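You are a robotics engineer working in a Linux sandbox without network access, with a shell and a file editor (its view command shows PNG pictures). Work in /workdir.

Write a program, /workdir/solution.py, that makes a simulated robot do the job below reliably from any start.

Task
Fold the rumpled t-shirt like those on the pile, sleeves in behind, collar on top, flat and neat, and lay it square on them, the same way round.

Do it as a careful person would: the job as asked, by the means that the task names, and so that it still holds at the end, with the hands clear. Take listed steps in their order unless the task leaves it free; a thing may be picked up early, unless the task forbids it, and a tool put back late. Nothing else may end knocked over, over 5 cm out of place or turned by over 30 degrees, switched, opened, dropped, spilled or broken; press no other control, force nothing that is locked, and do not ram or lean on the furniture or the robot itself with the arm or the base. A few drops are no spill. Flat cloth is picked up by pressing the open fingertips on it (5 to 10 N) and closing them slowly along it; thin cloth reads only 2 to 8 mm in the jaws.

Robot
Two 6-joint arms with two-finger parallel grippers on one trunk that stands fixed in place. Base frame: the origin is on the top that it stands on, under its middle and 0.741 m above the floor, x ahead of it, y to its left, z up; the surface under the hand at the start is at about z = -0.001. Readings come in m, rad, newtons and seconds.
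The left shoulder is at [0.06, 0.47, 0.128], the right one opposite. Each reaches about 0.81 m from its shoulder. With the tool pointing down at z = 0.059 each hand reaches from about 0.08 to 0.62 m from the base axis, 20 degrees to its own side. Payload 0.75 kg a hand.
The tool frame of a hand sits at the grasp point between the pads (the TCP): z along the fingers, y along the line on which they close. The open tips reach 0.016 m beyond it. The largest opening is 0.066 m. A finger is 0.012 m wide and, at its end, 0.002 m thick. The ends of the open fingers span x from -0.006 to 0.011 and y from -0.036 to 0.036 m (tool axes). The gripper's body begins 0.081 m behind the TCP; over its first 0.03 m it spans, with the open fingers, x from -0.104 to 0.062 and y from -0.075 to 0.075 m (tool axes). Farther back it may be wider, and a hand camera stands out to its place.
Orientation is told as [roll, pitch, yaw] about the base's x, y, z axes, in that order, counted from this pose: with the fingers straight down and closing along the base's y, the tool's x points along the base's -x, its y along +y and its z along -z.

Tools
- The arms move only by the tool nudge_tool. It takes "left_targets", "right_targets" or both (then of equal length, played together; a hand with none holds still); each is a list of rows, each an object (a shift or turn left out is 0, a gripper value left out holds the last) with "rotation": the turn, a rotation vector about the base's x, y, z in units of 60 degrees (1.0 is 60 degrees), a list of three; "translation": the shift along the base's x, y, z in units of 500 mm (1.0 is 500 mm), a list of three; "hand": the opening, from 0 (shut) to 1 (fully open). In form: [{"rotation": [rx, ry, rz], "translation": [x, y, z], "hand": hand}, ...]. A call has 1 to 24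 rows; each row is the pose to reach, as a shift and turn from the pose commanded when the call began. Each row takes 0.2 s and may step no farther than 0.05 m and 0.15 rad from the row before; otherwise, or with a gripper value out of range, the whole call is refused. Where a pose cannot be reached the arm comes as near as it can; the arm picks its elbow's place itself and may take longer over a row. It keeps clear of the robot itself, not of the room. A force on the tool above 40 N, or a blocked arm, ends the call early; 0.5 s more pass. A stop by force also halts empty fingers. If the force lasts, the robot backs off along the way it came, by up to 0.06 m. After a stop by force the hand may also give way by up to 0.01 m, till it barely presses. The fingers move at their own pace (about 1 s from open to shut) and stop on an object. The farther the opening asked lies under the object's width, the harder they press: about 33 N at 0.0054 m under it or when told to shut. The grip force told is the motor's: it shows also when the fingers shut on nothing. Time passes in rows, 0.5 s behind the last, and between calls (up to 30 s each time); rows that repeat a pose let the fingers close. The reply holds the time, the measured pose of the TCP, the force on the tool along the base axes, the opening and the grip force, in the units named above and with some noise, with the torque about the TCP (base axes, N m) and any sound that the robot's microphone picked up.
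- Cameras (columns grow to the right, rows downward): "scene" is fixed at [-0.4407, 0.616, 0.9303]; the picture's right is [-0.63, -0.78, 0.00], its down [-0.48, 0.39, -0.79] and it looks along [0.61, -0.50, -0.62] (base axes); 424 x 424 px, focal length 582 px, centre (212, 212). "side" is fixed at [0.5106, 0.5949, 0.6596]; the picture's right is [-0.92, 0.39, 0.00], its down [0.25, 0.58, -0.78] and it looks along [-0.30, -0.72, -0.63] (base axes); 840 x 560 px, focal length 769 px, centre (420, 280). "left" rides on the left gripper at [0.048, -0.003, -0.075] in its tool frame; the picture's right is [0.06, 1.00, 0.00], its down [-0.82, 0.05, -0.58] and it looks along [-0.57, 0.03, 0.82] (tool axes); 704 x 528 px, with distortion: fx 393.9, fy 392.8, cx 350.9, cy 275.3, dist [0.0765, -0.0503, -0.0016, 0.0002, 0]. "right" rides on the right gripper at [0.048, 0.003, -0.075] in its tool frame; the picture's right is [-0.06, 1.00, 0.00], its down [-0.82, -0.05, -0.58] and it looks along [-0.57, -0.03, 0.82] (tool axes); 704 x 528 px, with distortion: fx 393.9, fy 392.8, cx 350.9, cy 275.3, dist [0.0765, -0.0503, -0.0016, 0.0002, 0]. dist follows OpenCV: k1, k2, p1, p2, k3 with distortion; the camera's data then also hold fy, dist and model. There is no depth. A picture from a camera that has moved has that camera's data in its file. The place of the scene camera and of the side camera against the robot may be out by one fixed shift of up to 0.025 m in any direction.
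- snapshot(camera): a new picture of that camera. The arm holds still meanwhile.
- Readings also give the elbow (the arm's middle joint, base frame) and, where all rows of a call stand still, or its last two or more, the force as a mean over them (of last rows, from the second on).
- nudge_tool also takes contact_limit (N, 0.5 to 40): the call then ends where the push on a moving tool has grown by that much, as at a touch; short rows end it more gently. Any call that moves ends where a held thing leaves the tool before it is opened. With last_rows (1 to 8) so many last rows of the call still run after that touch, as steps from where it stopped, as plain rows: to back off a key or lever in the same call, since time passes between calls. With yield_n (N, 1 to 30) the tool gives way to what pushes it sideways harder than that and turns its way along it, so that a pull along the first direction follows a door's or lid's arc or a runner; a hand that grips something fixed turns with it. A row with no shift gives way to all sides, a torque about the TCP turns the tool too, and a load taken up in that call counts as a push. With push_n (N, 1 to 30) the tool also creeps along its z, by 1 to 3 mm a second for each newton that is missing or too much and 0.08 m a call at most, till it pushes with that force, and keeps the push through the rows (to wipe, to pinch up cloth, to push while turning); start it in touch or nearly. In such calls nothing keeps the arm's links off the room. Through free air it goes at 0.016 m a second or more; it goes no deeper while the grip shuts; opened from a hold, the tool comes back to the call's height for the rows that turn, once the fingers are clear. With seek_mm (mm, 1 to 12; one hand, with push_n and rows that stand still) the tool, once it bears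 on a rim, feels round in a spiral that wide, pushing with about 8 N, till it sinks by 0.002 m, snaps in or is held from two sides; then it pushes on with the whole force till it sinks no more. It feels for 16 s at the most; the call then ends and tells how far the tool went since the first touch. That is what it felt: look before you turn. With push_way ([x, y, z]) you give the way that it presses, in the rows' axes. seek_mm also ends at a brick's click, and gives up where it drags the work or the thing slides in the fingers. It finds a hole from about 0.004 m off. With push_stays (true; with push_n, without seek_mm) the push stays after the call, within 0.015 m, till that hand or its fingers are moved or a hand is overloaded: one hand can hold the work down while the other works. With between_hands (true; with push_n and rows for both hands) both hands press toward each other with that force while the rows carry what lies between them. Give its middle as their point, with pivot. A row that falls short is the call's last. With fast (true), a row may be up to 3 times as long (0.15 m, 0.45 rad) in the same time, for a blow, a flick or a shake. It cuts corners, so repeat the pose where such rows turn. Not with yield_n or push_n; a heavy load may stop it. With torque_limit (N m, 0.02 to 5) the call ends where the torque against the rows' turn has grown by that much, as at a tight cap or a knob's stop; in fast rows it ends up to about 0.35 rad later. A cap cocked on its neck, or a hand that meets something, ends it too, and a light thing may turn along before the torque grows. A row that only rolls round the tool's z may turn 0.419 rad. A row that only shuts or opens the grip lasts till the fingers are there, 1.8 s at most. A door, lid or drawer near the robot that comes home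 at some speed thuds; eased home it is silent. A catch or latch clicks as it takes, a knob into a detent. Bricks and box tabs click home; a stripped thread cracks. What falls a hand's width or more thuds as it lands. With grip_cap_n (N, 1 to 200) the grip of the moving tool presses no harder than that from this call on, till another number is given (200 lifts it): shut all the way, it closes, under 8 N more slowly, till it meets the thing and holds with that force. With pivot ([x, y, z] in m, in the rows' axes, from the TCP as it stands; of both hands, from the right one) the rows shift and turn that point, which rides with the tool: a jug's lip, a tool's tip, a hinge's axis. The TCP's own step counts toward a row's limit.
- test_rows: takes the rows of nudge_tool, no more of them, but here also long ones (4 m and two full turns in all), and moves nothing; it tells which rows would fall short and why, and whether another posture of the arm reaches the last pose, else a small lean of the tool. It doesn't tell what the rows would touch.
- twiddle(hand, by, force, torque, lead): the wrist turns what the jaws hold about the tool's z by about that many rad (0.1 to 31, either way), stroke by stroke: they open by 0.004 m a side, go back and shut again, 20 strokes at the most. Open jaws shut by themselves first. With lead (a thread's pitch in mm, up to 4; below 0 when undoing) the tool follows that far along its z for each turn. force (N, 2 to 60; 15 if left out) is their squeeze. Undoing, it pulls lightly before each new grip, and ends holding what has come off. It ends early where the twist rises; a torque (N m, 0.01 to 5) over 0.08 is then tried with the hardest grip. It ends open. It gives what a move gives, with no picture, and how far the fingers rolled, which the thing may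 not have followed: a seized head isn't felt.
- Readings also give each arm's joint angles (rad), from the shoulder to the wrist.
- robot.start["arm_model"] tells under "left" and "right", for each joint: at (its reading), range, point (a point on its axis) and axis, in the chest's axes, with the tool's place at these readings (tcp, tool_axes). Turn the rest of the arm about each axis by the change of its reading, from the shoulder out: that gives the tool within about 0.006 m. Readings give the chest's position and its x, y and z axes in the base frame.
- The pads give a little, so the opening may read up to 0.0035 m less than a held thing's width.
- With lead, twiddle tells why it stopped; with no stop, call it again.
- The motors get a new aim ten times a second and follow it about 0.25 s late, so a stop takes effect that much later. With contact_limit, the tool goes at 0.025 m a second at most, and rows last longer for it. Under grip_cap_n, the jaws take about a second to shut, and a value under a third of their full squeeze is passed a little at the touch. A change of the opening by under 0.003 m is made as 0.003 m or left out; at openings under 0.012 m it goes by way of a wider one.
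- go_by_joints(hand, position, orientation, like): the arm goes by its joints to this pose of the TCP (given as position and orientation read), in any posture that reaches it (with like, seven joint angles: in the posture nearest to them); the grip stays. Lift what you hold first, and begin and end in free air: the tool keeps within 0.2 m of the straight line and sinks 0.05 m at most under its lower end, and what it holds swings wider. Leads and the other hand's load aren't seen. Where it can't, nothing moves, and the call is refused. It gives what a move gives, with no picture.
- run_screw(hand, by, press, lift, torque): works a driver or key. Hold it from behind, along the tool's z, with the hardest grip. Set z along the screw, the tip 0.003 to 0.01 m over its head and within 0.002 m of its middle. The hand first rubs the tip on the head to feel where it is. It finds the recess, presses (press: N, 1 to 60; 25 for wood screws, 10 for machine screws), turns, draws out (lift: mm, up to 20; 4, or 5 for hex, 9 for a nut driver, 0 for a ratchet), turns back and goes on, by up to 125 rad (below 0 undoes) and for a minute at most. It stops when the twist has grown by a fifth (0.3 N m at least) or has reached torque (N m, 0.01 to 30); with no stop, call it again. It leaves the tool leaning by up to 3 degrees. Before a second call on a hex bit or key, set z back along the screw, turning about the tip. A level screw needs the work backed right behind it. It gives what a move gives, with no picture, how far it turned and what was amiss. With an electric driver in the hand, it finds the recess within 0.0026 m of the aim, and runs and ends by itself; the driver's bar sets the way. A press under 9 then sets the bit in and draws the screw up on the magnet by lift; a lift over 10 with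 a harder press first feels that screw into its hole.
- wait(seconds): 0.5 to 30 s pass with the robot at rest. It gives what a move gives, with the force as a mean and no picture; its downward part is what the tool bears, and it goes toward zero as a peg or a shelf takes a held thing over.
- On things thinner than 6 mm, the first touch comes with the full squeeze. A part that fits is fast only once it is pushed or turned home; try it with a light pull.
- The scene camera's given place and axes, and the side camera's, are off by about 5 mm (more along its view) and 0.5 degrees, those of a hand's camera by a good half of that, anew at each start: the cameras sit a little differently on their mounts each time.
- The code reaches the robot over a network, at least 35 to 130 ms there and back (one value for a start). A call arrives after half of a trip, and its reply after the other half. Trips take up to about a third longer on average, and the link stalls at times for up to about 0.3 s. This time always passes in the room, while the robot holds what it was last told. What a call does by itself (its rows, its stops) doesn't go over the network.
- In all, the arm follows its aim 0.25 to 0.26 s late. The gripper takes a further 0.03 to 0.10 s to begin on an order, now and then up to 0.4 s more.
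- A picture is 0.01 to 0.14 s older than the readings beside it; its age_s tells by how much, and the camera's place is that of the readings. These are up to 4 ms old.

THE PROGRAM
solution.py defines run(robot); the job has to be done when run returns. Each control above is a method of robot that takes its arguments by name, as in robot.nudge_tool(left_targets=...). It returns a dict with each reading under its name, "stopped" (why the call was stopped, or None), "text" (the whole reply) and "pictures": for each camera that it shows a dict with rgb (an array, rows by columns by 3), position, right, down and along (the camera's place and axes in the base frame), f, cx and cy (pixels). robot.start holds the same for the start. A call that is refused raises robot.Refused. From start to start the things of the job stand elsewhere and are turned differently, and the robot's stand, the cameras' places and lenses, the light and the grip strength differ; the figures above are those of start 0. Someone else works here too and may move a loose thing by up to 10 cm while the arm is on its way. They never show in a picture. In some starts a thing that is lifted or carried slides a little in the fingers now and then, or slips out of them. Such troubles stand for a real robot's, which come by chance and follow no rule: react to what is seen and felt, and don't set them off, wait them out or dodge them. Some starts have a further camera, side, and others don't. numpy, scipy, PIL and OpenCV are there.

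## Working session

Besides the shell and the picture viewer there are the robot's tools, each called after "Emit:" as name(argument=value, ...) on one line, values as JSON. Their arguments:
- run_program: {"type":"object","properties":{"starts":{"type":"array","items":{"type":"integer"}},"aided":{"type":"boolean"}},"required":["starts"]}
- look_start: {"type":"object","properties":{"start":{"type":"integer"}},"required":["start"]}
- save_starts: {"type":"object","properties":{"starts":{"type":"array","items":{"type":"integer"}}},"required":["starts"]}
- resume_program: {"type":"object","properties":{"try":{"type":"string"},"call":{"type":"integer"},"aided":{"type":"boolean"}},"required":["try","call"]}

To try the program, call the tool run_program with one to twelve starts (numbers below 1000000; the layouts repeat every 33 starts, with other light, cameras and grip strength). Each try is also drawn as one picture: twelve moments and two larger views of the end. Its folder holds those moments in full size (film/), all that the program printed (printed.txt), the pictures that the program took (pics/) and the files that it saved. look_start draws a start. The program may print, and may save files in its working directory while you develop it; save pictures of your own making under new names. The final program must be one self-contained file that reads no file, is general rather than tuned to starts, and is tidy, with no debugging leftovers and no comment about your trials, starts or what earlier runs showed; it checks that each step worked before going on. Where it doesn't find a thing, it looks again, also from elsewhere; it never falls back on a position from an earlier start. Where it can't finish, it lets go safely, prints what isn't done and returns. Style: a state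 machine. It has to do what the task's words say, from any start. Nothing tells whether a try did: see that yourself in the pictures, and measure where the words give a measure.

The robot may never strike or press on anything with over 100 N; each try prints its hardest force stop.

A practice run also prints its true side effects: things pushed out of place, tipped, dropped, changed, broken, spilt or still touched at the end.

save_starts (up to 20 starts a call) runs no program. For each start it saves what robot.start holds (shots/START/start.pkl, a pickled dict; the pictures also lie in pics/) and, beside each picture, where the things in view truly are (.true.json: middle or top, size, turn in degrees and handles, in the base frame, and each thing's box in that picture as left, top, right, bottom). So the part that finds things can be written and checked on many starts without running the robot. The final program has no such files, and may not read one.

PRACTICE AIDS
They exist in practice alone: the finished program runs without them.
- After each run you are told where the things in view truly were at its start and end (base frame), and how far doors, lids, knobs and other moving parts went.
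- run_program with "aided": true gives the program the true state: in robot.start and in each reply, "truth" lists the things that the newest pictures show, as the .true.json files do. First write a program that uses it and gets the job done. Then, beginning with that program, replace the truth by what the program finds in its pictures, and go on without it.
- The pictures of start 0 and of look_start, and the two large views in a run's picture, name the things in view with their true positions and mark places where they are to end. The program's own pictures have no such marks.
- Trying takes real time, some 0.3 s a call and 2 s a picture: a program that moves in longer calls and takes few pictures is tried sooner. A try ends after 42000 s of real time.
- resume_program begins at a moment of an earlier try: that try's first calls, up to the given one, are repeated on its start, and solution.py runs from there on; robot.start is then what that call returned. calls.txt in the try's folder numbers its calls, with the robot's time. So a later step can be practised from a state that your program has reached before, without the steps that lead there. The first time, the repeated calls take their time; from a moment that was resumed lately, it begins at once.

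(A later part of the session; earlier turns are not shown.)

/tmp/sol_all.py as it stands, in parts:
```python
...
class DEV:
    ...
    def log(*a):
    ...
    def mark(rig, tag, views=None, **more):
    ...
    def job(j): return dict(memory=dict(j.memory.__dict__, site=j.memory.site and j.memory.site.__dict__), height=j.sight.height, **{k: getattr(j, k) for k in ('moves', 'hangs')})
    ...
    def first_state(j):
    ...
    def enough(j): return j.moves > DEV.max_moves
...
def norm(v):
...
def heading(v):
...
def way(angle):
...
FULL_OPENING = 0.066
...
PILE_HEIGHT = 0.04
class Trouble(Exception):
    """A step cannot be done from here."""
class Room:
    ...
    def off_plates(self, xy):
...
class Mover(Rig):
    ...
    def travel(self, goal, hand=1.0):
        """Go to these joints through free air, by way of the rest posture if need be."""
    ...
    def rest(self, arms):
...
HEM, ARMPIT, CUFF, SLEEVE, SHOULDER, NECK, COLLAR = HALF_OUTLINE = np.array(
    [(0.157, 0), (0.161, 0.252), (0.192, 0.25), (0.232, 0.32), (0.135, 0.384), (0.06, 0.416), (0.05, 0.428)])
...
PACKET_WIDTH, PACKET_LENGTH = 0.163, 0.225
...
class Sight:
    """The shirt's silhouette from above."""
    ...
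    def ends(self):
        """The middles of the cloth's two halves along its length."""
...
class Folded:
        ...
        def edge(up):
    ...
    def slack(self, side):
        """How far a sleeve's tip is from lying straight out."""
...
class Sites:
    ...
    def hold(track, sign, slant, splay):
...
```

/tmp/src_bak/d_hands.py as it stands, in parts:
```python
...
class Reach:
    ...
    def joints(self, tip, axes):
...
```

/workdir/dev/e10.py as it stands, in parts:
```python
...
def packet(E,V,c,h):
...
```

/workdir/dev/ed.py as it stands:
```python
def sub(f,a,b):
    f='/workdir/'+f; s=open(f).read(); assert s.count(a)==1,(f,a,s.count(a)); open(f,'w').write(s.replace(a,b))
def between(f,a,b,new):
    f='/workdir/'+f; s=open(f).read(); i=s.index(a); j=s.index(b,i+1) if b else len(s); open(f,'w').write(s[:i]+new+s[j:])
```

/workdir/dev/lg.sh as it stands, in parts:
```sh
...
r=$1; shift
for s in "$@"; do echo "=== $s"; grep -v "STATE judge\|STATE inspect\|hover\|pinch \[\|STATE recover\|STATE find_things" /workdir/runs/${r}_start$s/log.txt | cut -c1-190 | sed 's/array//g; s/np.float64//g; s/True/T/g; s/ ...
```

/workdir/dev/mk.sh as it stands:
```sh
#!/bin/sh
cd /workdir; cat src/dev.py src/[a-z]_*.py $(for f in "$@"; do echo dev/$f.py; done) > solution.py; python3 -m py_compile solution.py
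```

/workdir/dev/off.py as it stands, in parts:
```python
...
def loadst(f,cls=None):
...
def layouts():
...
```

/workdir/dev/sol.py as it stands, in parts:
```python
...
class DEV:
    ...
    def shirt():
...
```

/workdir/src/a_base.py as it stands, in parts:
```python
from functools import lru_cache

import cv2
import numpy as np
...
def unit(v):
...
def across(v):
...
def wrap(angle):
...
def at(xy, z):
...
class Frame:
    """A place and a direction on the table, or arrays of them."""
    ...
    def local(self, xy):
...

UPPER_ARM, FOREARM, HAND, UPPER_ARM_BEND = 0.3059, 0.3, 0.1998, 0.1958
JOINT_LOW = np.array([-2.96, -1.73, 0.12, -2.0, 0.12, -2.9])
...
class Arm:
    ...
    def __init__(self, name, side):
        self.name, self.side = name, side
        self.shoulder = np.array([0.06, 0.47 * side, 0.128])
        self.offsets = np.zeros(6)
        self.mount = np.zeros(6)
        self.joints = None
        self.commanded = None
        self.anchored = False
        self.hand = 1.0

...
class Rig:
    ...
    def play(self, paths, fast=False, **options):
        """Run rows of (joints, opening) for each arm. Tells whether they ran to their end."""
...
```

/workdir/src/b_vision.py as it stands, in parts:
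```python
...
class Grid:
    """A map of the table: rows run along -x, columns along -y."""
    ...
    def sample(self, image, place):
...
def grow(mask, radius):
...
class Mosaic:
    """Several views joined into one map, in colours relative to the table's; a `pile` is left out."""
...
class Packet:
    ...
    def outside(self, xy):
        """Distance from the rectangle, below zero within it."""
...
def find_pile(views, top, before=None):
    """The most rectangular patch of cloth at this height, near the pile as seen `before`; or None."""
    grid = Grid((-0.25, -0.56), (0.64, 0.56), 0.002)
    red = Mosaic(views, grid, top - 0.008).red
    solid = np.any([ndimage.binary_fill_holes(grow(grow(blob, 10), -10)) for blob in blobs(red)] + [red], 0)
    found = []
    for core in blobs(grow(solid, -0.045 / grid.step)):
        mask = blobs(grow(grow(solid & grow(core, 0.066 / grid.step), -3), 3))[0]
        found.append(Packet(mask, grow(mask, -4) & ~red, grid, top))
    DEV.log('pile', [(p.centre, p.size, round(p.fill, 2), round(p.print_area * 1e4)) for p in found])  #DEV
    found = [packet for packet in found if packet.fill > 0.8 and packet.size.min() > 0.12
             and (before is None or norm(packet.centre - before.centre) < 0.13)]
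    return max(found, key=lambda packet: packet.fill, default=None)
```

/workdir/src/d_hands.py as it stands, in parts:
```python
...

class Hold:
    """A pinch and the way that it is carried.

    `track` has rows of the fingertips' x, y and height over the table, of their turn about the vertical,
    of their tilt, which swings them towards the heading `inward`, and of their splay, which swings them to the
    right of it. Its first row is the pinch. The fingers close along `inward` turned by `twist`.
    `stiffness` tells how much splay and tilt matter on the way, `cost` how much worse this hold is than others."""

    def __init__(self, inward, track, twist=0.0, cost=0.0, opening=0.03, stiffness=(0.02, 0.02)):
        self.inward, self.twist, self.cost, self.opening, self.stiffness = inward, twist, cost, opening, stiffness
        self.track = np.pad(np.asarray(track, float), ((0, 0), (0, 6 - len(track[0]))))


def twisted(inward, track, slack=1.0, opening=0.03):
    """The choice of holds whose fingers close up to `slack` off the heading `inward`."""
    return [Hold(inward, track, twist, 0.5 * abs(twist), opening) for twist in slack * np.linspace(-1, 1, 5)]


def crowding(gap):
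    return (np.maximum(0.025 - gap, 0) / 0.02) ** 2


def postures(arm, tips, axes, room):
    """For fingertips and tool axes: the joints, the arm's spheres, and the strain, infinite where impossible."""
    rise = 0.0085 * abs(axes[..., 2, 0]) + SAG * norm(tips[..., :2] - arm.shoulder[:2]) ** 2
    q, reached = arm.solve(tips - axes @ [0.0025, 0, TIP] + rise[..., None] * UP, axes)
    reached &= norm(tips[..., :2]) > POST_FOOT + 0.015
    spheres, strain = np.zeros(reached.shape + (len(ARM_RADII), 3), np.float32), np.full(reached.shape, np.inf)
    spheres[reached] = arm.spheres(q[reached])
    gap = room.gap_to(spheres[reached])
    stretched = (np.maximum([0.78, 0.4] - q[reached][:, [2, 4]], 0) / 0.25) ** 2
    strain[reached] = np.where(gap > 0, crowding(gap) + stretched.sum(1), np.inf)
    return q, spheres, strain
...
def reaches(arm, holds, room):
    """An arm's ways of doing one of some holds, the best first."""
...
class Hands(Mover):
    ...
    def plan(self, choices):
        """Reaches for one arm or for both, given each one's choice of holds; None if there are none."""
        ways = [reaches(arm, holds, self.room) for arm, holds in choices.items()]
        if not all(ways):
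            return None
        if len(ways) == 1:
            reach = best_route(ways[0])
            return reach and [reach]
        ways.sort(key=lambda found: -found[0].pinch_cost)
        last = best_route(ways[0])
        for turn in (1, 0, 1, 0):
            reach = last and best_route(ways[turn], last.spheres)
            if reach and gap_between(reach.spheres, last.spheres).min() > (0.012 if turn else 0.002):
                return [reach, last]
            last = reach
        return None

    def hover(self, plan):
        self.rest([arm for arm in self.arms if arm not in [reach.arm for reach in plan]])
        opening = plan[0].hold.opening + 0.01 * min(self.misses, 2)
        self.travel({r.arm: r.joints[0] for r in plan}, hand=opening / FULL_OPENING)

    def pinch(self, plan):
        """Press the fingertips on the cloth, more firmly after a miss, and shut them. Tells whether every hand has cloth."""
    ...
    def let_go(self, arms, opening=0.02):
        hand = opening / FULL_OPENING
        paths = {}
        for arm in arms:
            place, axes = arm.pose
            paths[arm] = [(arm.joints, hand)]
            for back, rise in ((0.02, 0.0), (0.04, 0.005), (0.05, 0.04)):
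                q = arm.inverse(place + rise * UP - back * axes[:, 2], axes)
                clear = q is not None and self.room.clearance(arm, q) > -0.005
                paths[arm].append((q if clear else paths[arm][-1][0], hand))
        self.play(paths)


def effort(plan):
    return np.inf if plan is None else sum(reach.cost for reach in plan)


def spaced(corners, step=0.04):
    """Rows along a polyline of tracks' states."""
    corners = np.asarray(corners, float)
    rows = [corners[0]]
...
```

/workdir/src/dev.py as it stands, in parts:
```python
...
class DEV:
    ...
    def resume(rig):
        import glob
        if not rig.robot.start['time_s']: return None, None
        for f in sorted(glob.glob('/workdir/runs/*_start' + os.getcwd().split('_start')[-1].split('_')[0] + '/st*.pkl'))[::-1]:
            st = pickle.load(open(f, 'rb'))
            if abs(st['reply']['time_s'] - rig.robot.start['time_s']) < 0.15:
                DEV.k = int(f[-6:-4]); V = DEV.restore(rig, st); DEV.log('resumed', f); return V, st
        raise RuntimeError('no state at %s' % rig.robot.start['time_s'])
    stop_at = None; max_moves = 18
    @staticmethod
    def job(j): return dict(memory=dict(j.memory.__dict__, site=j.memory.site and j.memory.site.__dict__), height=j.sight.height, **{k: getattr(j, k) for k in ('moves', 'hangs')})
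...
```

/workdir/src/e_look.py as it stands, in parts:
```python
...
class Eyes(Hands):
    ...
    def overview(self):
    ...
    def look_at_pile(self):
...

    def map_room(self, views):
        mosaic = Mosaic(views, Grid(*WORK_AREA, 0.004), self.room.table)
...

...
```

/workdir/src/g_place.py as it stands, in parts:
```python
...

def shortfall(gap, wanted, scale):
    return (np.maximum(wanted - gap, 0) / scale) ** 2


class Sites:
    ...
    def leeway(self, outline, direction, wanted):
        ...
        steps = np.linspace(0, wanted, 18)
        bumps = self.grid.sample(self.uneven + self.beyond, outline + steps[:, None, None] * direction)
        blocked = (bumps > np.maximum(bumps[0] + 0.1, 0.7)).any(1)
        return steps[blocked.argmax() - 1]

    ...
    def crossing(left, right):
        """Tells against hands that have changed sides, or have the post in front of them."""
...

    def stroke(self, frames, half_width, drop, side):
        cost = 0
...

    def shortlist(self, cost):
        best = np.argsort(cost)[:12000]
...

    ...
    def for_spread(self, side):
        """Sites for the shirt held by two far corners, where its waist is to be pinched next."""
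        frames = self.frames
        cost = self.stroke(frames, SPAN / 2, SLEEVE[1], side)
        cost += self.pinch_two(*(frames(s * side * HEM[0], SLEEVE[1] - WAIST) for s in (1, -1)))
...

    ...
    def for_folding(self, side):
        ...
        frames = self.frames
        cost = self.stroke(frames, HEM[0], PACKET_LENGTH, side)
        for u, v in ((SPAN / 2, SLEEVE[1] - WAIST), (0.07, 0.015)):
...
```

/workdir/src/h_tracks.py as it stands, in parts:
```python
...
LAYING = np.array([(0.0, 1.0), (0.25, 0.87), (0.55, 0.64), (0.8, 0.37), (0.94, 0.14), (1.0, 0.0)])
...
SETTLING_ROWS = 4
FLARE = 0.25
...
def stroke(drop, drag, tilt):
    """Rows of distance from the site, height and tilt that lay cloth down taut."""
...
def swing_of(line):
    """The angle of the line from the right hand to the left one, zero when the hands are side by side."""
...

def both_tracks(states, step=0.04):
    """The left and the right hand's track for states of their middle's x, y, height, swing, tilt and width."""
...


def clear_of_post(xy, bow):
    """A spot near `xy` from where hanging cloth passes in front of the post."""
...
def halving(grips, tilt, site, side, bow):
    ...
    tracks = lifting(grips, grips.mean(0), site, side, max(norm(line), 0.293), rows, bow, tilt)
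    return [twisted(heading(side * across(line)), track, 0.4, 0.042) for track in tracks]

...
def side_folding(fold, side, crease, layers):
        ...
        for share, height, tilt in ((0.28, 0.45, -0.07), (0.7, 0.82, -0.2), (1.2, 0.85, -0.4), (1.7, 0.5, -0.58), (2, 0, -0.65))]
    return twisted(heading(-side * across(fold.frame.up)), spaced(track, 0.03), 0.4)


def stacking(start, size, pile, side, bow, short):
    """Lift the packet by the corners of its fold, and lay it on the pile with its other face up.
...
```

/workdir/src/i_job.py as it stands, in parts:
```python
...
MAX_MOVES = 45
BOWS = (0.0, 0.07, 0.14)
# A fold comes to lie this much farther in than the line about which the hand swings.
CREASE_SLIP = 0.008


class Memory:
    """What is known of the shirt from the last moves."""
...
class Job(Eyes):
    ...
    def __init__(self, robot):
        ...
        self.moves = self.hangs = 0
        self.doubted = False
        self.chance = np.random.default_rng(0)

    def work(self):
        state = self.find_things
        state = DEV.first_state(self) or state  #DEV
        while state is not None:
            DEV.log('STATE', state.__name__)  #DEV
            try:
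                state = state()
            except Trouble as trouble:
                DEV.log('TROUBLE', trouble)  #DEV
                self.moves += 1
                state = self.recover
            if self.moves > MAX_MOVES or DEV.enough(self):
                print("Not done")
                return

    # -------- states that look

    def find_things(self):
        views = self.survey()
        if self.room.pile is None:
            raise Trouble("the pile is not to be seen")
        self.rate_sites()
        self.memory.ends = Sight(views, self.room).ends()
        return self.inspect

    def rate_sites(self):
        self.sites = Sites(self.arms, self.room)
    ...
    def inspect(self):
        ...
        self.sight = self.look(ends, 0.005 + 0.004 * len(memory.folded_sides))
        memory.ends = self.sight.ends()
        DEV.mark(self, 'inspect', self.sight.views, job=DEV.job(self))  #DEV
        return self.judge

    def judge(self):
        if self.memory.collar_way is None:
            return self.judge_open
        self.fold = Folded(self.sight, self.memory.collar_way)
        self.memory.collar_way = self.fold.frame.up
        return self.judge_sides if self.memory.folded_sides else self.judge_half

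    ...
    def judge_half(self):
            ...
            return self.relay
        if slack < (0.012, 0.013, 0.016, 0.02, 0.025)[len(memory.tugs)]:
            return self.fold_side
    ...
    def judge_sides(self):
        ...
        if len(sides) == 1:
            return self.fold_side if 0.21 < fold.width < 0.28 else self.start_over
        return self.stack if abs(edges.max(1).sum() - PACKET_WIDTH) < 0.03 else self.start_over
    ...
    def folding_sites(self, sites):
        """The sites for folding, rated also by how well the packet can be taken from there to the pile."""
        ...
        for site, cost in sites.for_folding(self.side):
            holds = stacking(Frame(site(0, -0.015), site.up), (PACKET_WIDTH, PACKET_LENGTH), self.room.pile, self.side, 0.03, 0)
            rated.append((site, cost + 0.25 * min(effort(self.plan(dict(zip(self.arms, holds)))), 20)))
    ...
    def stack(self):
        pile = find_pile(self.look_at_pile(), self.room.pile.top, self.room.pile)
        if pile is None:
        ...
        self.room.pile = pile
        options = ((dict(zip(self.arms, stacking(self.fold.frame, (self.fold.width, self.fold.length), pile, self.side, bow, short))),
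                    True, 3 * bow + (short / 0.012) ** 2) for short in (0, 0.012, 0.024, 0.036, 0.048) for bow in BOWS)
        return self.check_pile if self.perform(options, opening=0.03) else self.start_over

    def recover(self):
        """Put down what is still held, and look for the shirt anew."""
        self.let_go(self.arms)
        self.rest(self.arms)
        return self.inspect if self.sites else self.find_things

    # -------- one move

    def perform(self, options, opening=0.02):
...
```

```bash
cd /workdir/dev && python3 - <<'EOF'
from ed import *
# ---- hands
between('src/d_hands.py','class Hold:','def crowding','''class Hold:
    """A pinch and the way that it is carried.

    `track` has rows of the fingertips' x, y and height over the table, of their turn about the vertical,
    of their tilt, which swings them towards the heading `inward`, and of their splay, which swings them to the
    right of it. Its first row is the pinch. The fingers close along `inward` turned by `twist`.
    `deeper` is the heading in which the pinch may be shifted, if that is not `inward`.
    `stiffness` tells how much splay and tilt matter on the way, `cost` how much worse this hold is than others."""

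    def __init__(self, inward, track, twist=0.0, cost=0.0, opening=0.03, deeper=None, stiffness=(0.02, 0.02)):
        self.inward, self.twist, self.cost, self.opening, self.stiffness = inward, twist, cost, opening, stiffness
        self.deeper = inward if deeper is None else deeper
        self.track = np.pad(np.asarray(track, float), ((0, 0), (0, 6 - len(track[0]))))

    def adapt(self, room, misses):
        """Take a bigger bite after misses, and shift the pinch so that its fingertips do not straddle a step."""
        self.opening += 0.008 * min(misses, 2)
        self.track[0, :2] += 0.004 * min(misses, 3) * way(self.deeper)
        shifts = (np.arange(0, 0.035, 0.004)[:, None, None] * way(self.deeper + np.array([0, 0.7, -0.7]))).reshape(-1, 2)
        tips = self.track[0, :2] + shifts[:, None] + np.outer([0.5, -0.5], self.opening * way(self.inward + self.twist))
        steps = room.off_plates(tips)
        level = (steps > 0.012).all(1) | (steps < -0.005).all(1)
        self.track[0, :2] += shifts[level.argmax()]
        self.cost += 50 * norm(shifts[level.argmax()]) if level.any() else 3


def twisted(inward, track, slack=1.0, **details):
    """The choice of holds whose fingers close up to `slack` off the heading `inward`."""
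    return [Hold(inward, track, twist, 0.5 * abs(twist), **details) for twist in slack * np.linspace(-1, 1, 5)]


''')
sub('src/d_hands.py','''        self.track[0, :2] += 0.004 * min(misses, 3) * way(self.deeper)
        shifts = (np.arange(0, 0.035, 0.004)[:, None, None] * way(self.deeper + np.array([0, 0.7, -0.7]))).reshape(-1, 2)
''','''        depths = 0.004 * np.arange(min(misses, 3), 9)
        shifts = (depths[:, None, None] * way(self.deeper + np.array([0, 0.7, -0.7]))).reshape(-1, 2)
''')
sub('src/d_hands.py','''        self.track[0, :2] += shifts[level.argmax()]
        self.cost += 50 * norm(shifts[level.argmax()]) if level.any() else 3
''','''        shift = shifts[level.argmax()]
        self.track[:, :2] += norm(shift) * way(heading(shift) + self.track[:, 3])
        self.cost += 50 * norm(shift) if level.any() else 3
''')
sub('src/d_hands.py','''        ways = [reaches(arm, holds, self.room) for arm, holds in choices.items()]
''','''        for hold in sum(choices.values(), []):
            hold.adapt(self.room, self.misses)
        ways = [reaches(arm, holds, self.room) for arm, holds in choices.items()]
''')
sub('src/d_hands.py','''        opening = plan[0].hold.opening + 0.01 * min(self.misses, 2)
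        self.travel({r.arm: r.joints[0] for r in plan}, hand=opening / FULL_OPENING)''','''        self.travel({r.arm: r.joints[0] for r in plan}, hand=plan[0].hold.opening / FULL_OPENING)''')
EOF
grep -n "shift = shifts" -A3 ../src/d_hands.py
```

```text
37:        shift = shifts[level.argmax()]
38-        self.track[:, :2] += norm(shift) * way(heading(shift) + self.track[:, 3])
39-        self.cost += 50 * norm(shift) if level.any() else 3
40-
```

```bash
cd /workdir/dev && python3 - <<'EOF'
from ed import *
between('src/d_hands.py','    `deeper` is the heading','def crowding','''    `stiffness` tells how much splay and tilt matter on the way, `cost` how much worse this hold is than others.
    `deeper` tells how each row moves if the pinch is shifted into the cloth; by default it turns with the hand."""

    def __init__(self, inward, track, twist=0.0, cost=0.0, opening=0.03, deeper=None, stiffness=(0.02, 0.02)):
        self.inward, self.twist, self.cost, self.opening, self.stiffness = inward, twist, cost, opening, stiffness
        self.track = np.pad(np.asarray(track, float), ((0, 0), (0, 6 - len(track[0]))))
        self.deeper = way(inward + self.track[:, 3]) if deeper is None else deeper

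    def adapt(self, room, misses):
        """Take a bigger bite after misses, and shift the pinch so that the fingertips do not straddle a plate's edge."""
        self.opening += 0.008 * min(misses, 2)
        depths = 0.004 * np.arange(min(misses, 3), 9)
        spots = self.track[0, :2] + depths[:, None, None] * self.deeper[0]
        steps = room.off_plates(spots + np.outer([0.5, -0.5], self.opening * way(self.inward + self.twist)))
        level = (steps > 0.012).all(1) | (steps < -0.005).all(1)
        self.track[:, :2] += depths[level.argmax()] * self.deeper
        self.cost += 50 * depths[level.argmax()] if level.any() else 3


def twisted(inward, track, slack=1.0, **details):
    """The choice of holds whose fingers close up to `slack` off the heading `inward`."""
    return [Hold(inward, track, twist, 0.5 * abs(twist), **details) for twist in slack * np.linspace(-1, 1, 5)]


''')
# ---- reach clipping
sub('src/a_base.py','''        self.shoulder = np.array([0.06, 0.47 * side, 0.128])''','''        self.shoulder = LEFT_SHOULDER * (1, side, 1)''')
sub('src/a_base.py','''UPPER_ARM, FOREARM,''','''LEFT_SHOULDER = np.array([0.06, 0.47, 0.128])
UPPER_ARM, FOREARM,''')
sub('src/g_place.py','''def shortfall(''','''def within_reach(spots, height, home, hand, longest=0.78):
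    """Draw the spots that are too far for a hand towards `home`."""
    for _ in range(24):
        far = norm(at(spots, height) - LEFT_SHOULDER * (1, hand, 1)) > longest
        spots = spots + 0.007 * far[..., None] * unit(home - spots)
    return spots


def shortfall(''')
between('src/g_place.py','    def stroke(self','    def shortlist','''    def stroke(self, frames, half_width, drop, side, leniency):
        """How hard it is to lay cloth with both hands; they may start about `leniency` short of where they should."""
        cost = 0
        for v, z in ((drop + 0.04, drop + 0.05), (drop / 2, 0.6 * drop), (0, 0)):
            cost += self.crossing(frames(side * half_width, v), frames(-side * half_width, v))
            for hand in (1, -1):
                wanted = frames(hand * side * half_width, v)
                spot = within_reach(wanted, z, frames(hand * side * half_width, 0), hand) if v > drop else wanted
                cost += self.maps[hand](spot, z) + (norm(spot - wanted) / leniency) ** 2
        return cost

''')
sub('src/g_place.py','SPAN / 2, SLEEVE[1], side)','SPAN / 2, SLEEVE[1], side, 0.09)')
sub('src/g_place.py','HEM[0], PACKET_LENGTH, side)','HEM[0], PACKET_LENGTH, side, 0.025)')
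between('src/h_tracks.py','def both_tracks','def clear_of_post','''def both_tracks(states, step=0.04, longest=0.78):
    """The left and the right hand's track for states of their middle's x, y, height, swing, tilt and width.

    Where one hand cannot go so far, it stays nearer to its end, and the other one keeps the width."""
    rows = spaced(states, step)
    middle, (height, swing, tilt, width) = rows[:, :2], rows[:, 2:].T
    spots = {hand: middle + hand * width[:, None] / 2 * across(way(swing)) for hand in (1, -1)}
    for hand in spots:
        spots[hand][1:] = within_reach(spots[hand], height, spots[hand][-1], hand, longest)[1:]
        spots[-hand] = spots[hand] + width[:, None] * unit(spots[-hand] - spots[hand])
    turn = swing - swing[0] + wrap(swing_of(spots[1] - spots[-1]) - swing)
    return [np.c_[spots[hand], height, turn, tilt, 0 * tilt] for hand in spots]


''')
sub('src/h_tracks.py','''    return [twisted(heading(side * across(line)), track, 0.4, 0.042) for track in tracks]''','''    return [twisted(heading(side * across(line)), track, 0.4, opening=0.042, deeper=way(heading(s * line) + track[:, 3]))
            for track, s in zip(tracks, (-1, 1))]''')
sub('src/h_tracks.py','''    return twisted(heading(-side * across(fold.frame.up)), spaced(track, 0.03), 0.4)''','''    track, inward = spaced(track, 0.03), -side * across(fold.frame.up)
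    return twisted(heading(inward), track, 0.4, deeper=np.outer(np.linspace(1, -1, len(track)), inward))''')
between('src/h_tracks.py','def stacking',None,'''def stacking(start, size, pile, side, bow):
    """Lift the packet by the corners of its fold, and lay it on the pile with its other face up."""
    (width, length), inset = size, 0.005
    goal = Frame(pile.centre - (length / 2 - 0.02) * pile.up, pile.up)
    first, last = swing_of(side * across(start.up)), swing_of(-side * across(goal.up))
    apart, taut, top, low = width - 0.029, width - 0.017, length + 0.015, PILE_HEIGHT + 0.02
    lift = ((inset, 0, 0.3), (0.05, 0.09, 0.3), (0.12, 0.16, 0.15), (0.18, 0.2, 0), (0.18, 0.26, 0))
    share, height = LAYING.T
    lay = np.c_[inset + (length + 0.015) * (1 - share), low + (top - low) * height, -0.3 * share]
    lay = np.vstack([[lay[0, 0], top + 0.025, 0]] * (SETTLING_ROWS + 3) + [lay])
    states = [(*start(0, v), z, first, slant, apart) for v, z, slant in lift]
    states.append((*clear_of_post((start(0, 0.18) + goal(0, length)) / 2, bow), 0.28, (first + last) / 2, 0, taut))
    states += [(*goal(0, v), z, last, slant, taut) for v, z, slant in lay]

    def hold(track, sign, slant, splay):
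        # The packet hangs as wide as it lay if the fingers keep nearly their angle to its edges.
        risen = np.minimum(np.maximum.accumulate(track[:, 2]) / 0.2, 1)
        more = np.c_[np.zeros((len(track), 3)), slant * risen, 0 * risen, splay + (1 - risen) * (FLARE - slant)]
        return Hold(heading(start.up) - sign * slant, track + sign * more, cost=0.5 * abs(slant - 0.8), opening=0.044,
                    deeper=-sign * across(way(heading(start.up) + track[:, 3])), stiffness=(0.3, 0.08))

    return [[hold(track, sign, slant, splay) for slant in (0.4, 0.8, 1.1) for splay in (0.55, 0.9, 1.25)]
            for track, sign in zip(both_tracks(states, 0.035, 0.8), (side, -side))]


''')
sub('src/i_job.py','self.side, 0.03, 0)','self.side, 0.03)')
between('src/i_job.py','        options = ((dict(zip(self.arms, stacking(self.fold','        return self.check_pile','''        size = self.fold.width, self.fold.length
        options = ((dict(zip(self.arms, stacking(self.fold.frame, size, pile, self.side, bow))), True, 3 * bow) for bow in BOWS)
''')
sub('src/i_job.py','(0.012, 0.013, 0.016, 0.02, 0.025)[len','(0.012, 0.014, 0.02, 0.03, MOST_SLACK)[len')
sub('src/i_job.py','''                return self.inspect
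        return self.relay
''','''                return self.inspect
        return self.fold_side if max(fold.slack(1), fold.slack(-1)) < MOST_SLACK else self.relay
''')
sub('src/i_job.py','''CREASE_SLIP = 0.008
''','''CREASE_SLIP = 0.008
# A sleeve with a rolled cuff stays up to this much short, however it is pulled.
MOST_SLACK = 0.05
''')
sub('src/i_job.py','0.21 < fold.width < 0.28','abs(fold.width - ARMPIT[0] - PACKET_WIDTH / 2) < 0.02')
EOF
cat dry.py; cat > t23.py <<'EOF'
from off import *
# offline planning costs in all layouts
L=layouts(); E,V,st=loadst('../runs/058_start2/st01.pkl',Job)
for s in map(int,sys.argv[1:] or sorted(L)):
    E.room=L[s][0]
    if E.room.pile is None: continue
    t=time.time(); E.rate_sites(); S=E.sites; sp=S.for_spread(E.side)[0]; fo=E.folding_sites(S)[0]; site=fo[0]
    costs=[min(effort(E.plan(dict(zip(E.arms,stacking(Frame(site(d,0),site.up),(0.165,0.22),E.room.pile,E.side,b))))) for b in BOWS[:2]) for d in (-0.035,0.035)]
    print(s,'T',sp[0].origin,np.degrees(heading(sp[0].up)).round(),round(sp[1],1),'fold',site.origin,np.degrees(heading(site.up)).round(),round(fo[1],1),'stack',np.round(costs,1),round(time.time()-t),flush=True)
EOF
python3 t23.py 2 26 31 29 5
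```

```text
from off import *
# dry.py files: what would the job do from these marks
for f in sys.argv[1:]:
    J,V,st=loadst(f,Job); print('==',f)
    if 'job' not in st:
        T=st['truth']; m={}
        if st['tag']=='strip': m=dict(held=[np.array(T['own_corners'][3][:2])])
        if st['tag'] in('waist','pull','side1','side2'): m=dict(collar_way=np.array([-1.,0]),folded_sides={'side1':[1],'side2':[1,-1]}.get(st['tag'],[]))
        st['job']=dict(memory=m,height=0.005+0.004*len(m.get('folded_sides',[])))
    s=DEV.adopt(J,V,st); J.look_at_pile=lambda:V
    import off; off.find_pile=lambda V,t,p=None:p
    try:
        while s: print(s.__name__,end=' '); s=s()
    except StopAsyncIteration: pass
    except Trouble as t: print('TROUBLE',t)
2 T [ 0.015 -0.06 ] -75.0 5.2 fold [ 0.    -0.075] -75.0 2.6 stack [3.7 3.7] 13
26 T [0.48 0.09] 180.0 0.0 fold [0.39  0.075] 165.0 2.1 stack [8.5 8.3] 17
31 T [ 0.18 -0.3 ] 15.0 1.0 fold [ 0.    -0.075] -75.0 2.1 stack [1.6 1.5] 8
29 T [ 0.15  -0.165] 15.0 1.2 fold [ 0.15  -0.105] -15.0 0.6 stack [1.1 1. ] 10
5 T [0.42  0.135] -173.0 0.1 fold [0.375 0.075] 142.0 0.4 stack [1.2 1.1] 15
```

```bash
cd /workdir/dev && python3 - <<'EOF'
from ed import *
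between('src/i_job.py','    def work(self):','    # -------- states that look','''    def work(self):
        state = self.find_things
        state = DEV.first_state(self) or state  #DEV
        while state is not None and self.moves < MAX_MOVES:
            DEV.log('STATE', state.__name__)  #DEV
            try:
                state = state()
            except (Trouble, self.robot.Refused) as trouble:
                DEV.log('TROUBLE', trouble)  #DEV
                self.troubles.append(str(trouble))
                self.moves += 1
                state = self.recover
            if DEV.enough(self): break  #DEV
        if state is not None:
            self.give_up()

    def give_up(self):
        print("Not done: the t-shirt does not lie neatly folded on the pile.", *self.troubles[-1:])
        with suppress(Trouble, self.robot.Refused):
            self.withdraw()

''')
sub('src/i_job.py','''        self.doubted = False
''','''        self.troubles = []
        self.doubted = False
''')
between('src/i_job.py','    def recover(self):','    # -------- one move','''    def recover(self):
        """Free the hands and look anew; after several troubles in a row, trust nothing that was known of the shirt."""
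        self.withdraw()
        if len(self.troubles) > 3:
            self.memory = Memory()
        return self.inspect if self.sites else self.find_things

''')
sub('src/i_job.py','''        self.moves += 1
        return result
''','''        self.moves += 1
        self.troubles = []
        return result
''')
sub('src/a_base.py','from functools','from contextlib import suppress\nfrom functools')
sub('src/d_hands.py','''        self.play(paths)

''','''        self.play(paths)

    def withdraw(self):
        """Open the hands, and take them up and away."""
        busy = [arm for arm in self.arms if arm.hand < 1]
        if busy:
            self.let_go(busy, 0.03)
        self.rest(self.arms)

''')
sub('src/i_job.py','''        memory.ends = self.sight.ends()
        DEV.mark(self, 'inspect', self.sight.views, job=DEV.job(self))  #DEV
        return self.judge
''','''        memory.ends = self.sight.ends()
        DEV.mark(self, 'inspect', self.sight.views, job=DEV.job(self))  #DEV
        return self.follow_pile if pile_is_gone(self.sight.views, self.room.pile) else self.judge

    def follow_pile(self):
        self.measure_pile()
        self.rate_sites()
        self.sight = Sight(self.sight.views, self.room, self.sight.height)
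        return self.judge
''')
between('src/i_job.py','        pile = find_pile(self.look_at_pile()','        size =','''        pile = self.measure_pile()
''')
sub('src/e_look.py','''    def map_room(''','''    def measure_pile(self):
        """Find the pile again: from close by where it was, else in pictures of the whole table."""
        before, views = self.room.pile, self.look_at_pile()
        pile = find_pile(views, before.top, before)
        if pile is None or norm(pile.centre - before.centre) > 0.03:
            pile = find_pile(views + self.overview(), before.top, before)
        if pile is None:
            raise Trouble("the pile is not to be seen")
        self.room.pile = pile
        return pile

    def map_room(''')
s=open('/workdir/src/b_vision.py').read().rstrip('\n')+'''


def pile_is_gone(views, pile):
    """Whether the views show bare table where a good part of the pile was."""
    grid = Grid(pile.centre - 0.16, pile.centre + 0.16, 0.004)
    mosaic, points = Mosaic(views, grid, pile.top - 0.008), grid.points()
    bare = grow(mosaic.seen & ~mosaic.red, -3) & (pile.outside(points) < 0)
    DEV.log('pile bare', bare.sum() * 0.16)  #DEV
    return bare.sum() * grid.step ** 2 > 0.001


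'''
open('/workdir/src/b_vision.py','w').write(s)
EOF
cat > t24.py <<'EOF'
from off import *
out=[]
DEV.log=lambda *a: out.append((round(a[1],1),f[12:-4]))
for f in sorted(glob.glob('../runs/058_*/st*.pkl'))+sorted(glob.glob('../runs/050_*/st*.pkl')):
    E,V,st=loadst(f); pile_is_gone(V,E.room.pile)
print(len(out),[(float(a),b) for a,b in sorted(out)[::-1][:40]])
EOF
python3 t24.py; R=../runs/058_start; python3 dry.py ${R}2/st02.pkl ${R}10/st01.pkl ${R}29/st09.pkl ${R}26/st07.pkl ${R}5/st04.pkl ${R}5/st09.pkl 2>&1 | cut -c1-250
```

```text
282 [(45.3, 'start26/st14'), (44.5, 'start26/st12'), (44.3, 'start26/st13'), (40.2, 'start26/st11'), (26.1, 'start15/st12'), (19.5, 'start15/st11'), (19.0, 'start2/st07'), (18.9, 'start2/st05'), (18.4, 'start2/st15'), (15.7, 'start5/st14'), (15.5, 'start5/st13'), (15.5, 'start2/st06'), (15.4, 'start2/st13'), (15.4, 'start2/st12'), (15.0, 'start2/st11'), (14.6, 'start2/st08'), (14.4, 'start2/st14'), (14.1, 'start2/st10'), (13.6, 'start2/st16'), (13.4, 'start6/st12'), (13.4, 'start2/st17'), (13.3, 'start2/st03'), (13.1, 'start2/st18'), (13.1, 'start2/st09'), (13.0, 'start31/st02'), (13.0, 'start31/st02'), (12.5, 'start31/st01'), (12.5, 'start2/st04'), (12.5, 'start19/st08'), (12.3, 'start2/st19'), (12.2, 'start5/st10'), (11.8, 'start31/st01'), (11.8, 'start19/st03'), (11.7, 'start2/st01'), (11.4, 'start12/st10'), (11.2, 'start8/st08'), (11.2, 'start19/st07'), (10.9, 'start6/st11'), (10.7, 'start6/st01'), (10.6, 'start12/st03')]
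== ../runs/058_start2/st02.pkl
judge judge_open match 152 36 0.41 0.018 True [True, True, False, True]
spread plan 7.3 [('right', 0.18, array([-0.268, -0.313]), array([-0.274, -0.136]), 41), ('left', 1.87, array([ 0.121, -0.068]), array([ 0.184, -0.014]), 41)]
== ../runs/058_start10/st01.pkl
judge judge_open match 60 8 0.21 0.005 False [False, False, False, False]
hang plan 1.76 [('left', 1.51, array([0.134, 0.332]), array([0.475, 0.444]), 47)]
== ../runs/058_start29/st09.pkl
judge judge_half half [0.324 0.222 0.228] [0.228 0.103] [-0.221  0.103]
tug plan 3.76 [('right', 3.76, array([ 0.168, -0.383]), array([ 0.166, -0.396]), 6)]
== ../runs/058_start26/st07.pkl
judge judge_sides sides [0.166 0.218] [0.083 0.082 0.078 0.075 0.072] [0.086 0.089 0.088 0.088 0.087]
stack plan 8.42 [('right', 1.02, array([ 0.372, -0.021]), array([ 0.145, -0.339]), 46), ('left', 7.18, array([0.367, 0.116]), array([ 0.215, -0.207]), 46)]
== ../runs/058_start5/st04.pkl
judge judge_open match 203 79 0.7 0.007 False [True, True, True, True]
halve plan 0.97 [('right', 0.32, array([ 0.354, -0.01 ]), array([ 0.304, -0.007]), 32), ('left', 0.26, array([0.344, 0.279]), array([0.451, 0.247]), 32)]
== ../runs/058_start5/st09.pkl
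judge judge_half half [0.327 0.22  0.219] [0.21  0.125] [-0.217  0.133]
fold_side plan 0.06 [('left', 0.06, array([0.158, 0.054]), array([0.292, 0.228]), 14)]
```

```bash
cd /workdir/dev && python3 - <<'EOF'
from ed import *
between('src/d_hands.py','        depths = 0.004','def twisted','''        tips = self.track[0, :2] + np.outer([0.5, -0.5], self.opening * way(self.inward + self.twist))
        for depth, aside in product(0.004 * np.arange(min(misses, 3), 9), (0, 1, -1)):
            shifts = depth * (np.cos(aside) * self.deeper + np.sin(aside) * across(self.deeper))
            steps = room.off_plates(tips + shifts[0])
            if steps.min() > 0.012 or steps.max() < -0.005:
                self.track[:, :2] += shifts
                self.cost += 50 * depth
                return
        self.cost += 3


''')
sub('src/a_base.py','from functools import lru_cache\n','from functools import lru_cache\nfrom itertools import product\n')
sub('src/g_place.py','''        bumps = self.grid.sample(self.uneven + self.beyond, outline + steps[:, None, None] * direction)
''','''        places = outline + steps[:, None, None] * direction
        bumps = self.grid.sample(self.uneven + self.beyond, places) + (self.room.off_plates(places) < 0.005)
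''')
sub('src/b_vision.py','''    bare = grow(mosaic.seen & ~mosaic.red, -3) & (pile.outside(points) < 0)
''','''    below_shoulders = (pile.outside(points) < -0.008) & (pile.local(points)[..., 1] < 0.06)
    bare = grow(mosaic.seen & ~grow(grow(mosaic.red, 5), -5), -1) & below_shoulders
''')
sub('src/b_vision.py','''             and (before is None or norm(packet.centre - before.centre) < 0.13)]''','''             and (before is None or norm(packet.centre - before.centre) < 0.13 and norm(packet.size - before.size) < 0.03)]''')
sub('src/i_job.py','''        self.measure_pile()
        self.rate_sites()
        self.sight = Sight(self.sight.views, self.room, self.sight.height)
        return self.judge''','''        if self.measure_pile():
            self.rate_sites()
            self.sight = Sight(self.sight.views, self.room, self.sight.height)
        return self.judge''')
sub('src/i_job.py','''        pile = self.measure_pile()
        size = self.fold.width, self.fold.length
''','''        if not self.measure_pile():
            raise Trouble("the pile is not to be seen")
        pile, size = self.room.pile, (self.fold.width, self.fold.length)
''')
sub('src/e_look.py','''        if pile is None:
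            raise Trouble("the pile is not to be seen")
        self.room.pile = pile
        return pile
''','''        self.room.pile = pile or before
        return pile is not None
''')
sub('src/e_look.py','''else in pictures of the whole table."""''','''else in pictures of the whole table. Tells whether it was."""''')
EOF
cat > t24.py <<'EOF'
from off import *
out=[]
DEV.log=lambda *a: out.append((round(a[1],1),f[8:-4]))
for f in sorted(glob.glob('../runs/058_*/st*.pkl'))+sorted(glob.glob('../runs/050_*/st*.pkl')):
    E,V,st=loadst(f); pile_is_gone(V,E.room.pile)
print(len(out),[(float(a),b) for a,b in sorted(out)[::-1][:16]])
EOF
python3 t24.py; grep -h "\] pile " ../runs/058_*/log.txt | sed 's/array//g; s/np.float64//g' | cut -c1-150
```

```text
282 [(38.6, '050_start26/st12'), (37.1, '050_start26/st13'), (35.5, '050_start26/st14'), (29.9, '050_start26/st11'), (15.2, '058_start2/st07'), (14.9, '058_start2/st05'), (13.3, '058_start2/st15'), (12.5, '050_start5/st14'), (12.5, '050_start31/st02'), (12.2, '058_start31/st02'), (12.2, '058_start31/st01'), (12.2, '050_start5/st13'), (11.8, '058_start2/st01'), (11.8, '050_start31/st01'), (11.7, '050_start6/st12'), (10.9, '058_start19/st08')]
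[97 c53] pile [(([ 0.203, -0.173]), ([0.183, 0.219]), (0.93), 40), (([0.186, 0.239]), ([0.194, 0.202]), (0.71), 10)]
[2243 c382] pile [(([ 0.204, -0.172]), ([0.182, 0.22 ]), (0.93), 41), (([0.316, 0.178]), ([0.156, 0.209]), (0.69), 0), (([0.346, 0.151]), ([0.115, 0.1
[92 c52] pile [(([ 0.246, -0.149]), ([0.182, 0.218]), (0.93), 39), (([0.075, 0.215]), ([0.199, 0.201]), (0.69), 8)]
[1689 c268] pile [(([ 0.247, -0.148]), ([0.182, 0.22 ]), (0.94), 41), (([0.26 , 0.175]), ([0.183, 0.228]), (0.82), 0)]
[78 c52] pile [(([0.294, 0.152]), ([0.181, 0.216]), (0.93), 40), (([ 0.164, -0.223]), ([0.196, 0.198]), (0.69), 9)]
[1267 c207] pile [(([0.293, 0.152]), ([0.181, 0.219]), (0.93), 42), (([ 0.312, -0.123]), ([0.104, 0.153]), (0.72), 0)]
[99 c52] pile [(([0.045, 0.229]), ([0.181, 0.214]), (0.9), 29), (([ 0.109, -0.134]), ([0.195, 0.2  ]), (0.69), 9), (([0.072, 0.282]), ([0.115, 0.117])
[1134 c224] pile [(([0.045, 0.228]), ([0.182, 0.219]), (0.94), 43), (([ 0.164, -0.046]), ([0.129, 0.139]), (0.67), 0)]
[98 c52] pile [(([0.163, 0.142]), ([0.182, 0.215]), (0.89), 29), (([ 0.006, -0.172]), ([0.197, 0.199]), (0.69), 10)]
[100 c52] pile [(([0.144, 0.168]), ([0.182, 0.218]), (0.93), 40), (([ 0.122, -0.123]), ([0.197, 0.205]), (0.68), 9)]
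[2025 c367] pile [(([0.142, 0.17 ]), ([0.183, 0.221]), (0.94), 43), (([ 0.293, -0.177]), ([0.122, 0.136]), (0.88), 0)]
[98 c52] pile [(([ 0.254, -0.312]), ([0.185, 0.218]), (0.93), 40), (([ 0.2  , -0.051]), ([0.191, 0.203]), (0.73), 9)]
[1035 c205] pile [(([ 0.256, -0.322]), ([0.184, 0.222]), (0.94), 41), (([0.209, 0.035]), ([0.116, 0.139]), (0.74), 0)]
[96 c52] pile [(([0.196, 0.194]), ([0.183, 0.22 ]), (0.93), 40), (([ 0.091, -0.146]), ([0.199, 0.2  ]), (0.69), 9)]
[70 c52] pile [(([0.313, 0.051]), ([0.183, 0.218]), (0.93), 42), (([ 0.177, -0.177]), ([0.193, 0.202]), (0.71), 9)]
[1050 c199] pile [(([0.312, 0.049]), ([0.182, 0.22 ]), (0.93), 41), (([ 0.177, -0.247]), ([0.134, 0.171]), (0.76), 0)]
[97 c52] pile [(([ 0.168, -0.194]), ([0.181, 0.214]), (0.9), 26), (([0.169, 0.146]), ([0.196, 0.199]), (0.7), 9)]
[88 c52] pile [(([ 0.105, -0.215]), ([0.181, 0.211]), (0.89), 24), (([0.16 , 0.163]), ([0.197, 0.198]), (0.7), 8)]
[1414 c249] pile [(([ 0.103, -0.214]), ([0.182, 0.219]), (0.93), 43)]
[97 c52] pile [(([ 0.079, -0.238]), ([0.182, 0.217]), (0.93), 39), (([0.182, 0.029]), ([0.196, 0.203]), (0.7), 9)]
[1263 c230] pile [(([ 0.08 , -0.237]), ([0.182, 0.22 ]), (0.93), 41)]
```

```bash
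cd /workdir/dev && python3 - <<'EOF'
from ed import *
sub('src/b_vision.py','''    DEV.log('pile bare', bare.sum() * 0.16)  #DEV
    return bare.sum() * grid.step ** 2 > 0.001''','''    return bare.sum() * grid.step ** 2 > 0.0025''')
sub('src/dev.py','max_moves = 18','max_moves = 13')
EOF
./mk.sh; R=../runs/058_start; python3 dry.py ${R}29/st04.pkl ${R}29/st09.pkl ${R}6/st08.pkl ${R}6/st09.pkl 2>&1 | cut -c1-200
```

```text
== ../runs/058_start29/st04.pkl
judge judge_half half [0.322 0.225 0.214] [0.193 0.104] [-0.187  0.113]
tug plan 0.13 [('right', 0.13, array([ 0.187, -0.334]), array([ 0.184, -0.353]), 8)]
== ../runs/058_start29/st09.pkl
judge judge_half half [0.324 0.222 0.228] [0.228 0.103] [-0.221  0.103]
tug fold_side plan 0.12 [('right', 0.12, array([0.261, 0.034]), array([ 0.199, -0.214]), 16)]
== ../runs/058_start6/st08.pkl
judge judge_sides sides [0.245 0.213] [0.163 0.189 0.2   0.145 0.121] [0.126 0.129 0.13  0.129 0.127]
fold_side plan 0.68 [('left', 0.68, array([ 0.309, -0.11 ]), array([0.356, 0.181]), 16)]
== ../runs/058_start6/st09.pkl
judge judge_sides sides [0.154 0.208] [0.08  0.08  0.08  0.078 0.076] [0.08  0.083 0.083 0.08  0.08 ]
stack plan 1.75 [('right', 0.94, array([0.427, 0.045]), array([ 0.027, -0.285]), 41), ('left', 0.82, array([0.445, 0.168]), array([ 0.023, -0.149]), 41)]
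```

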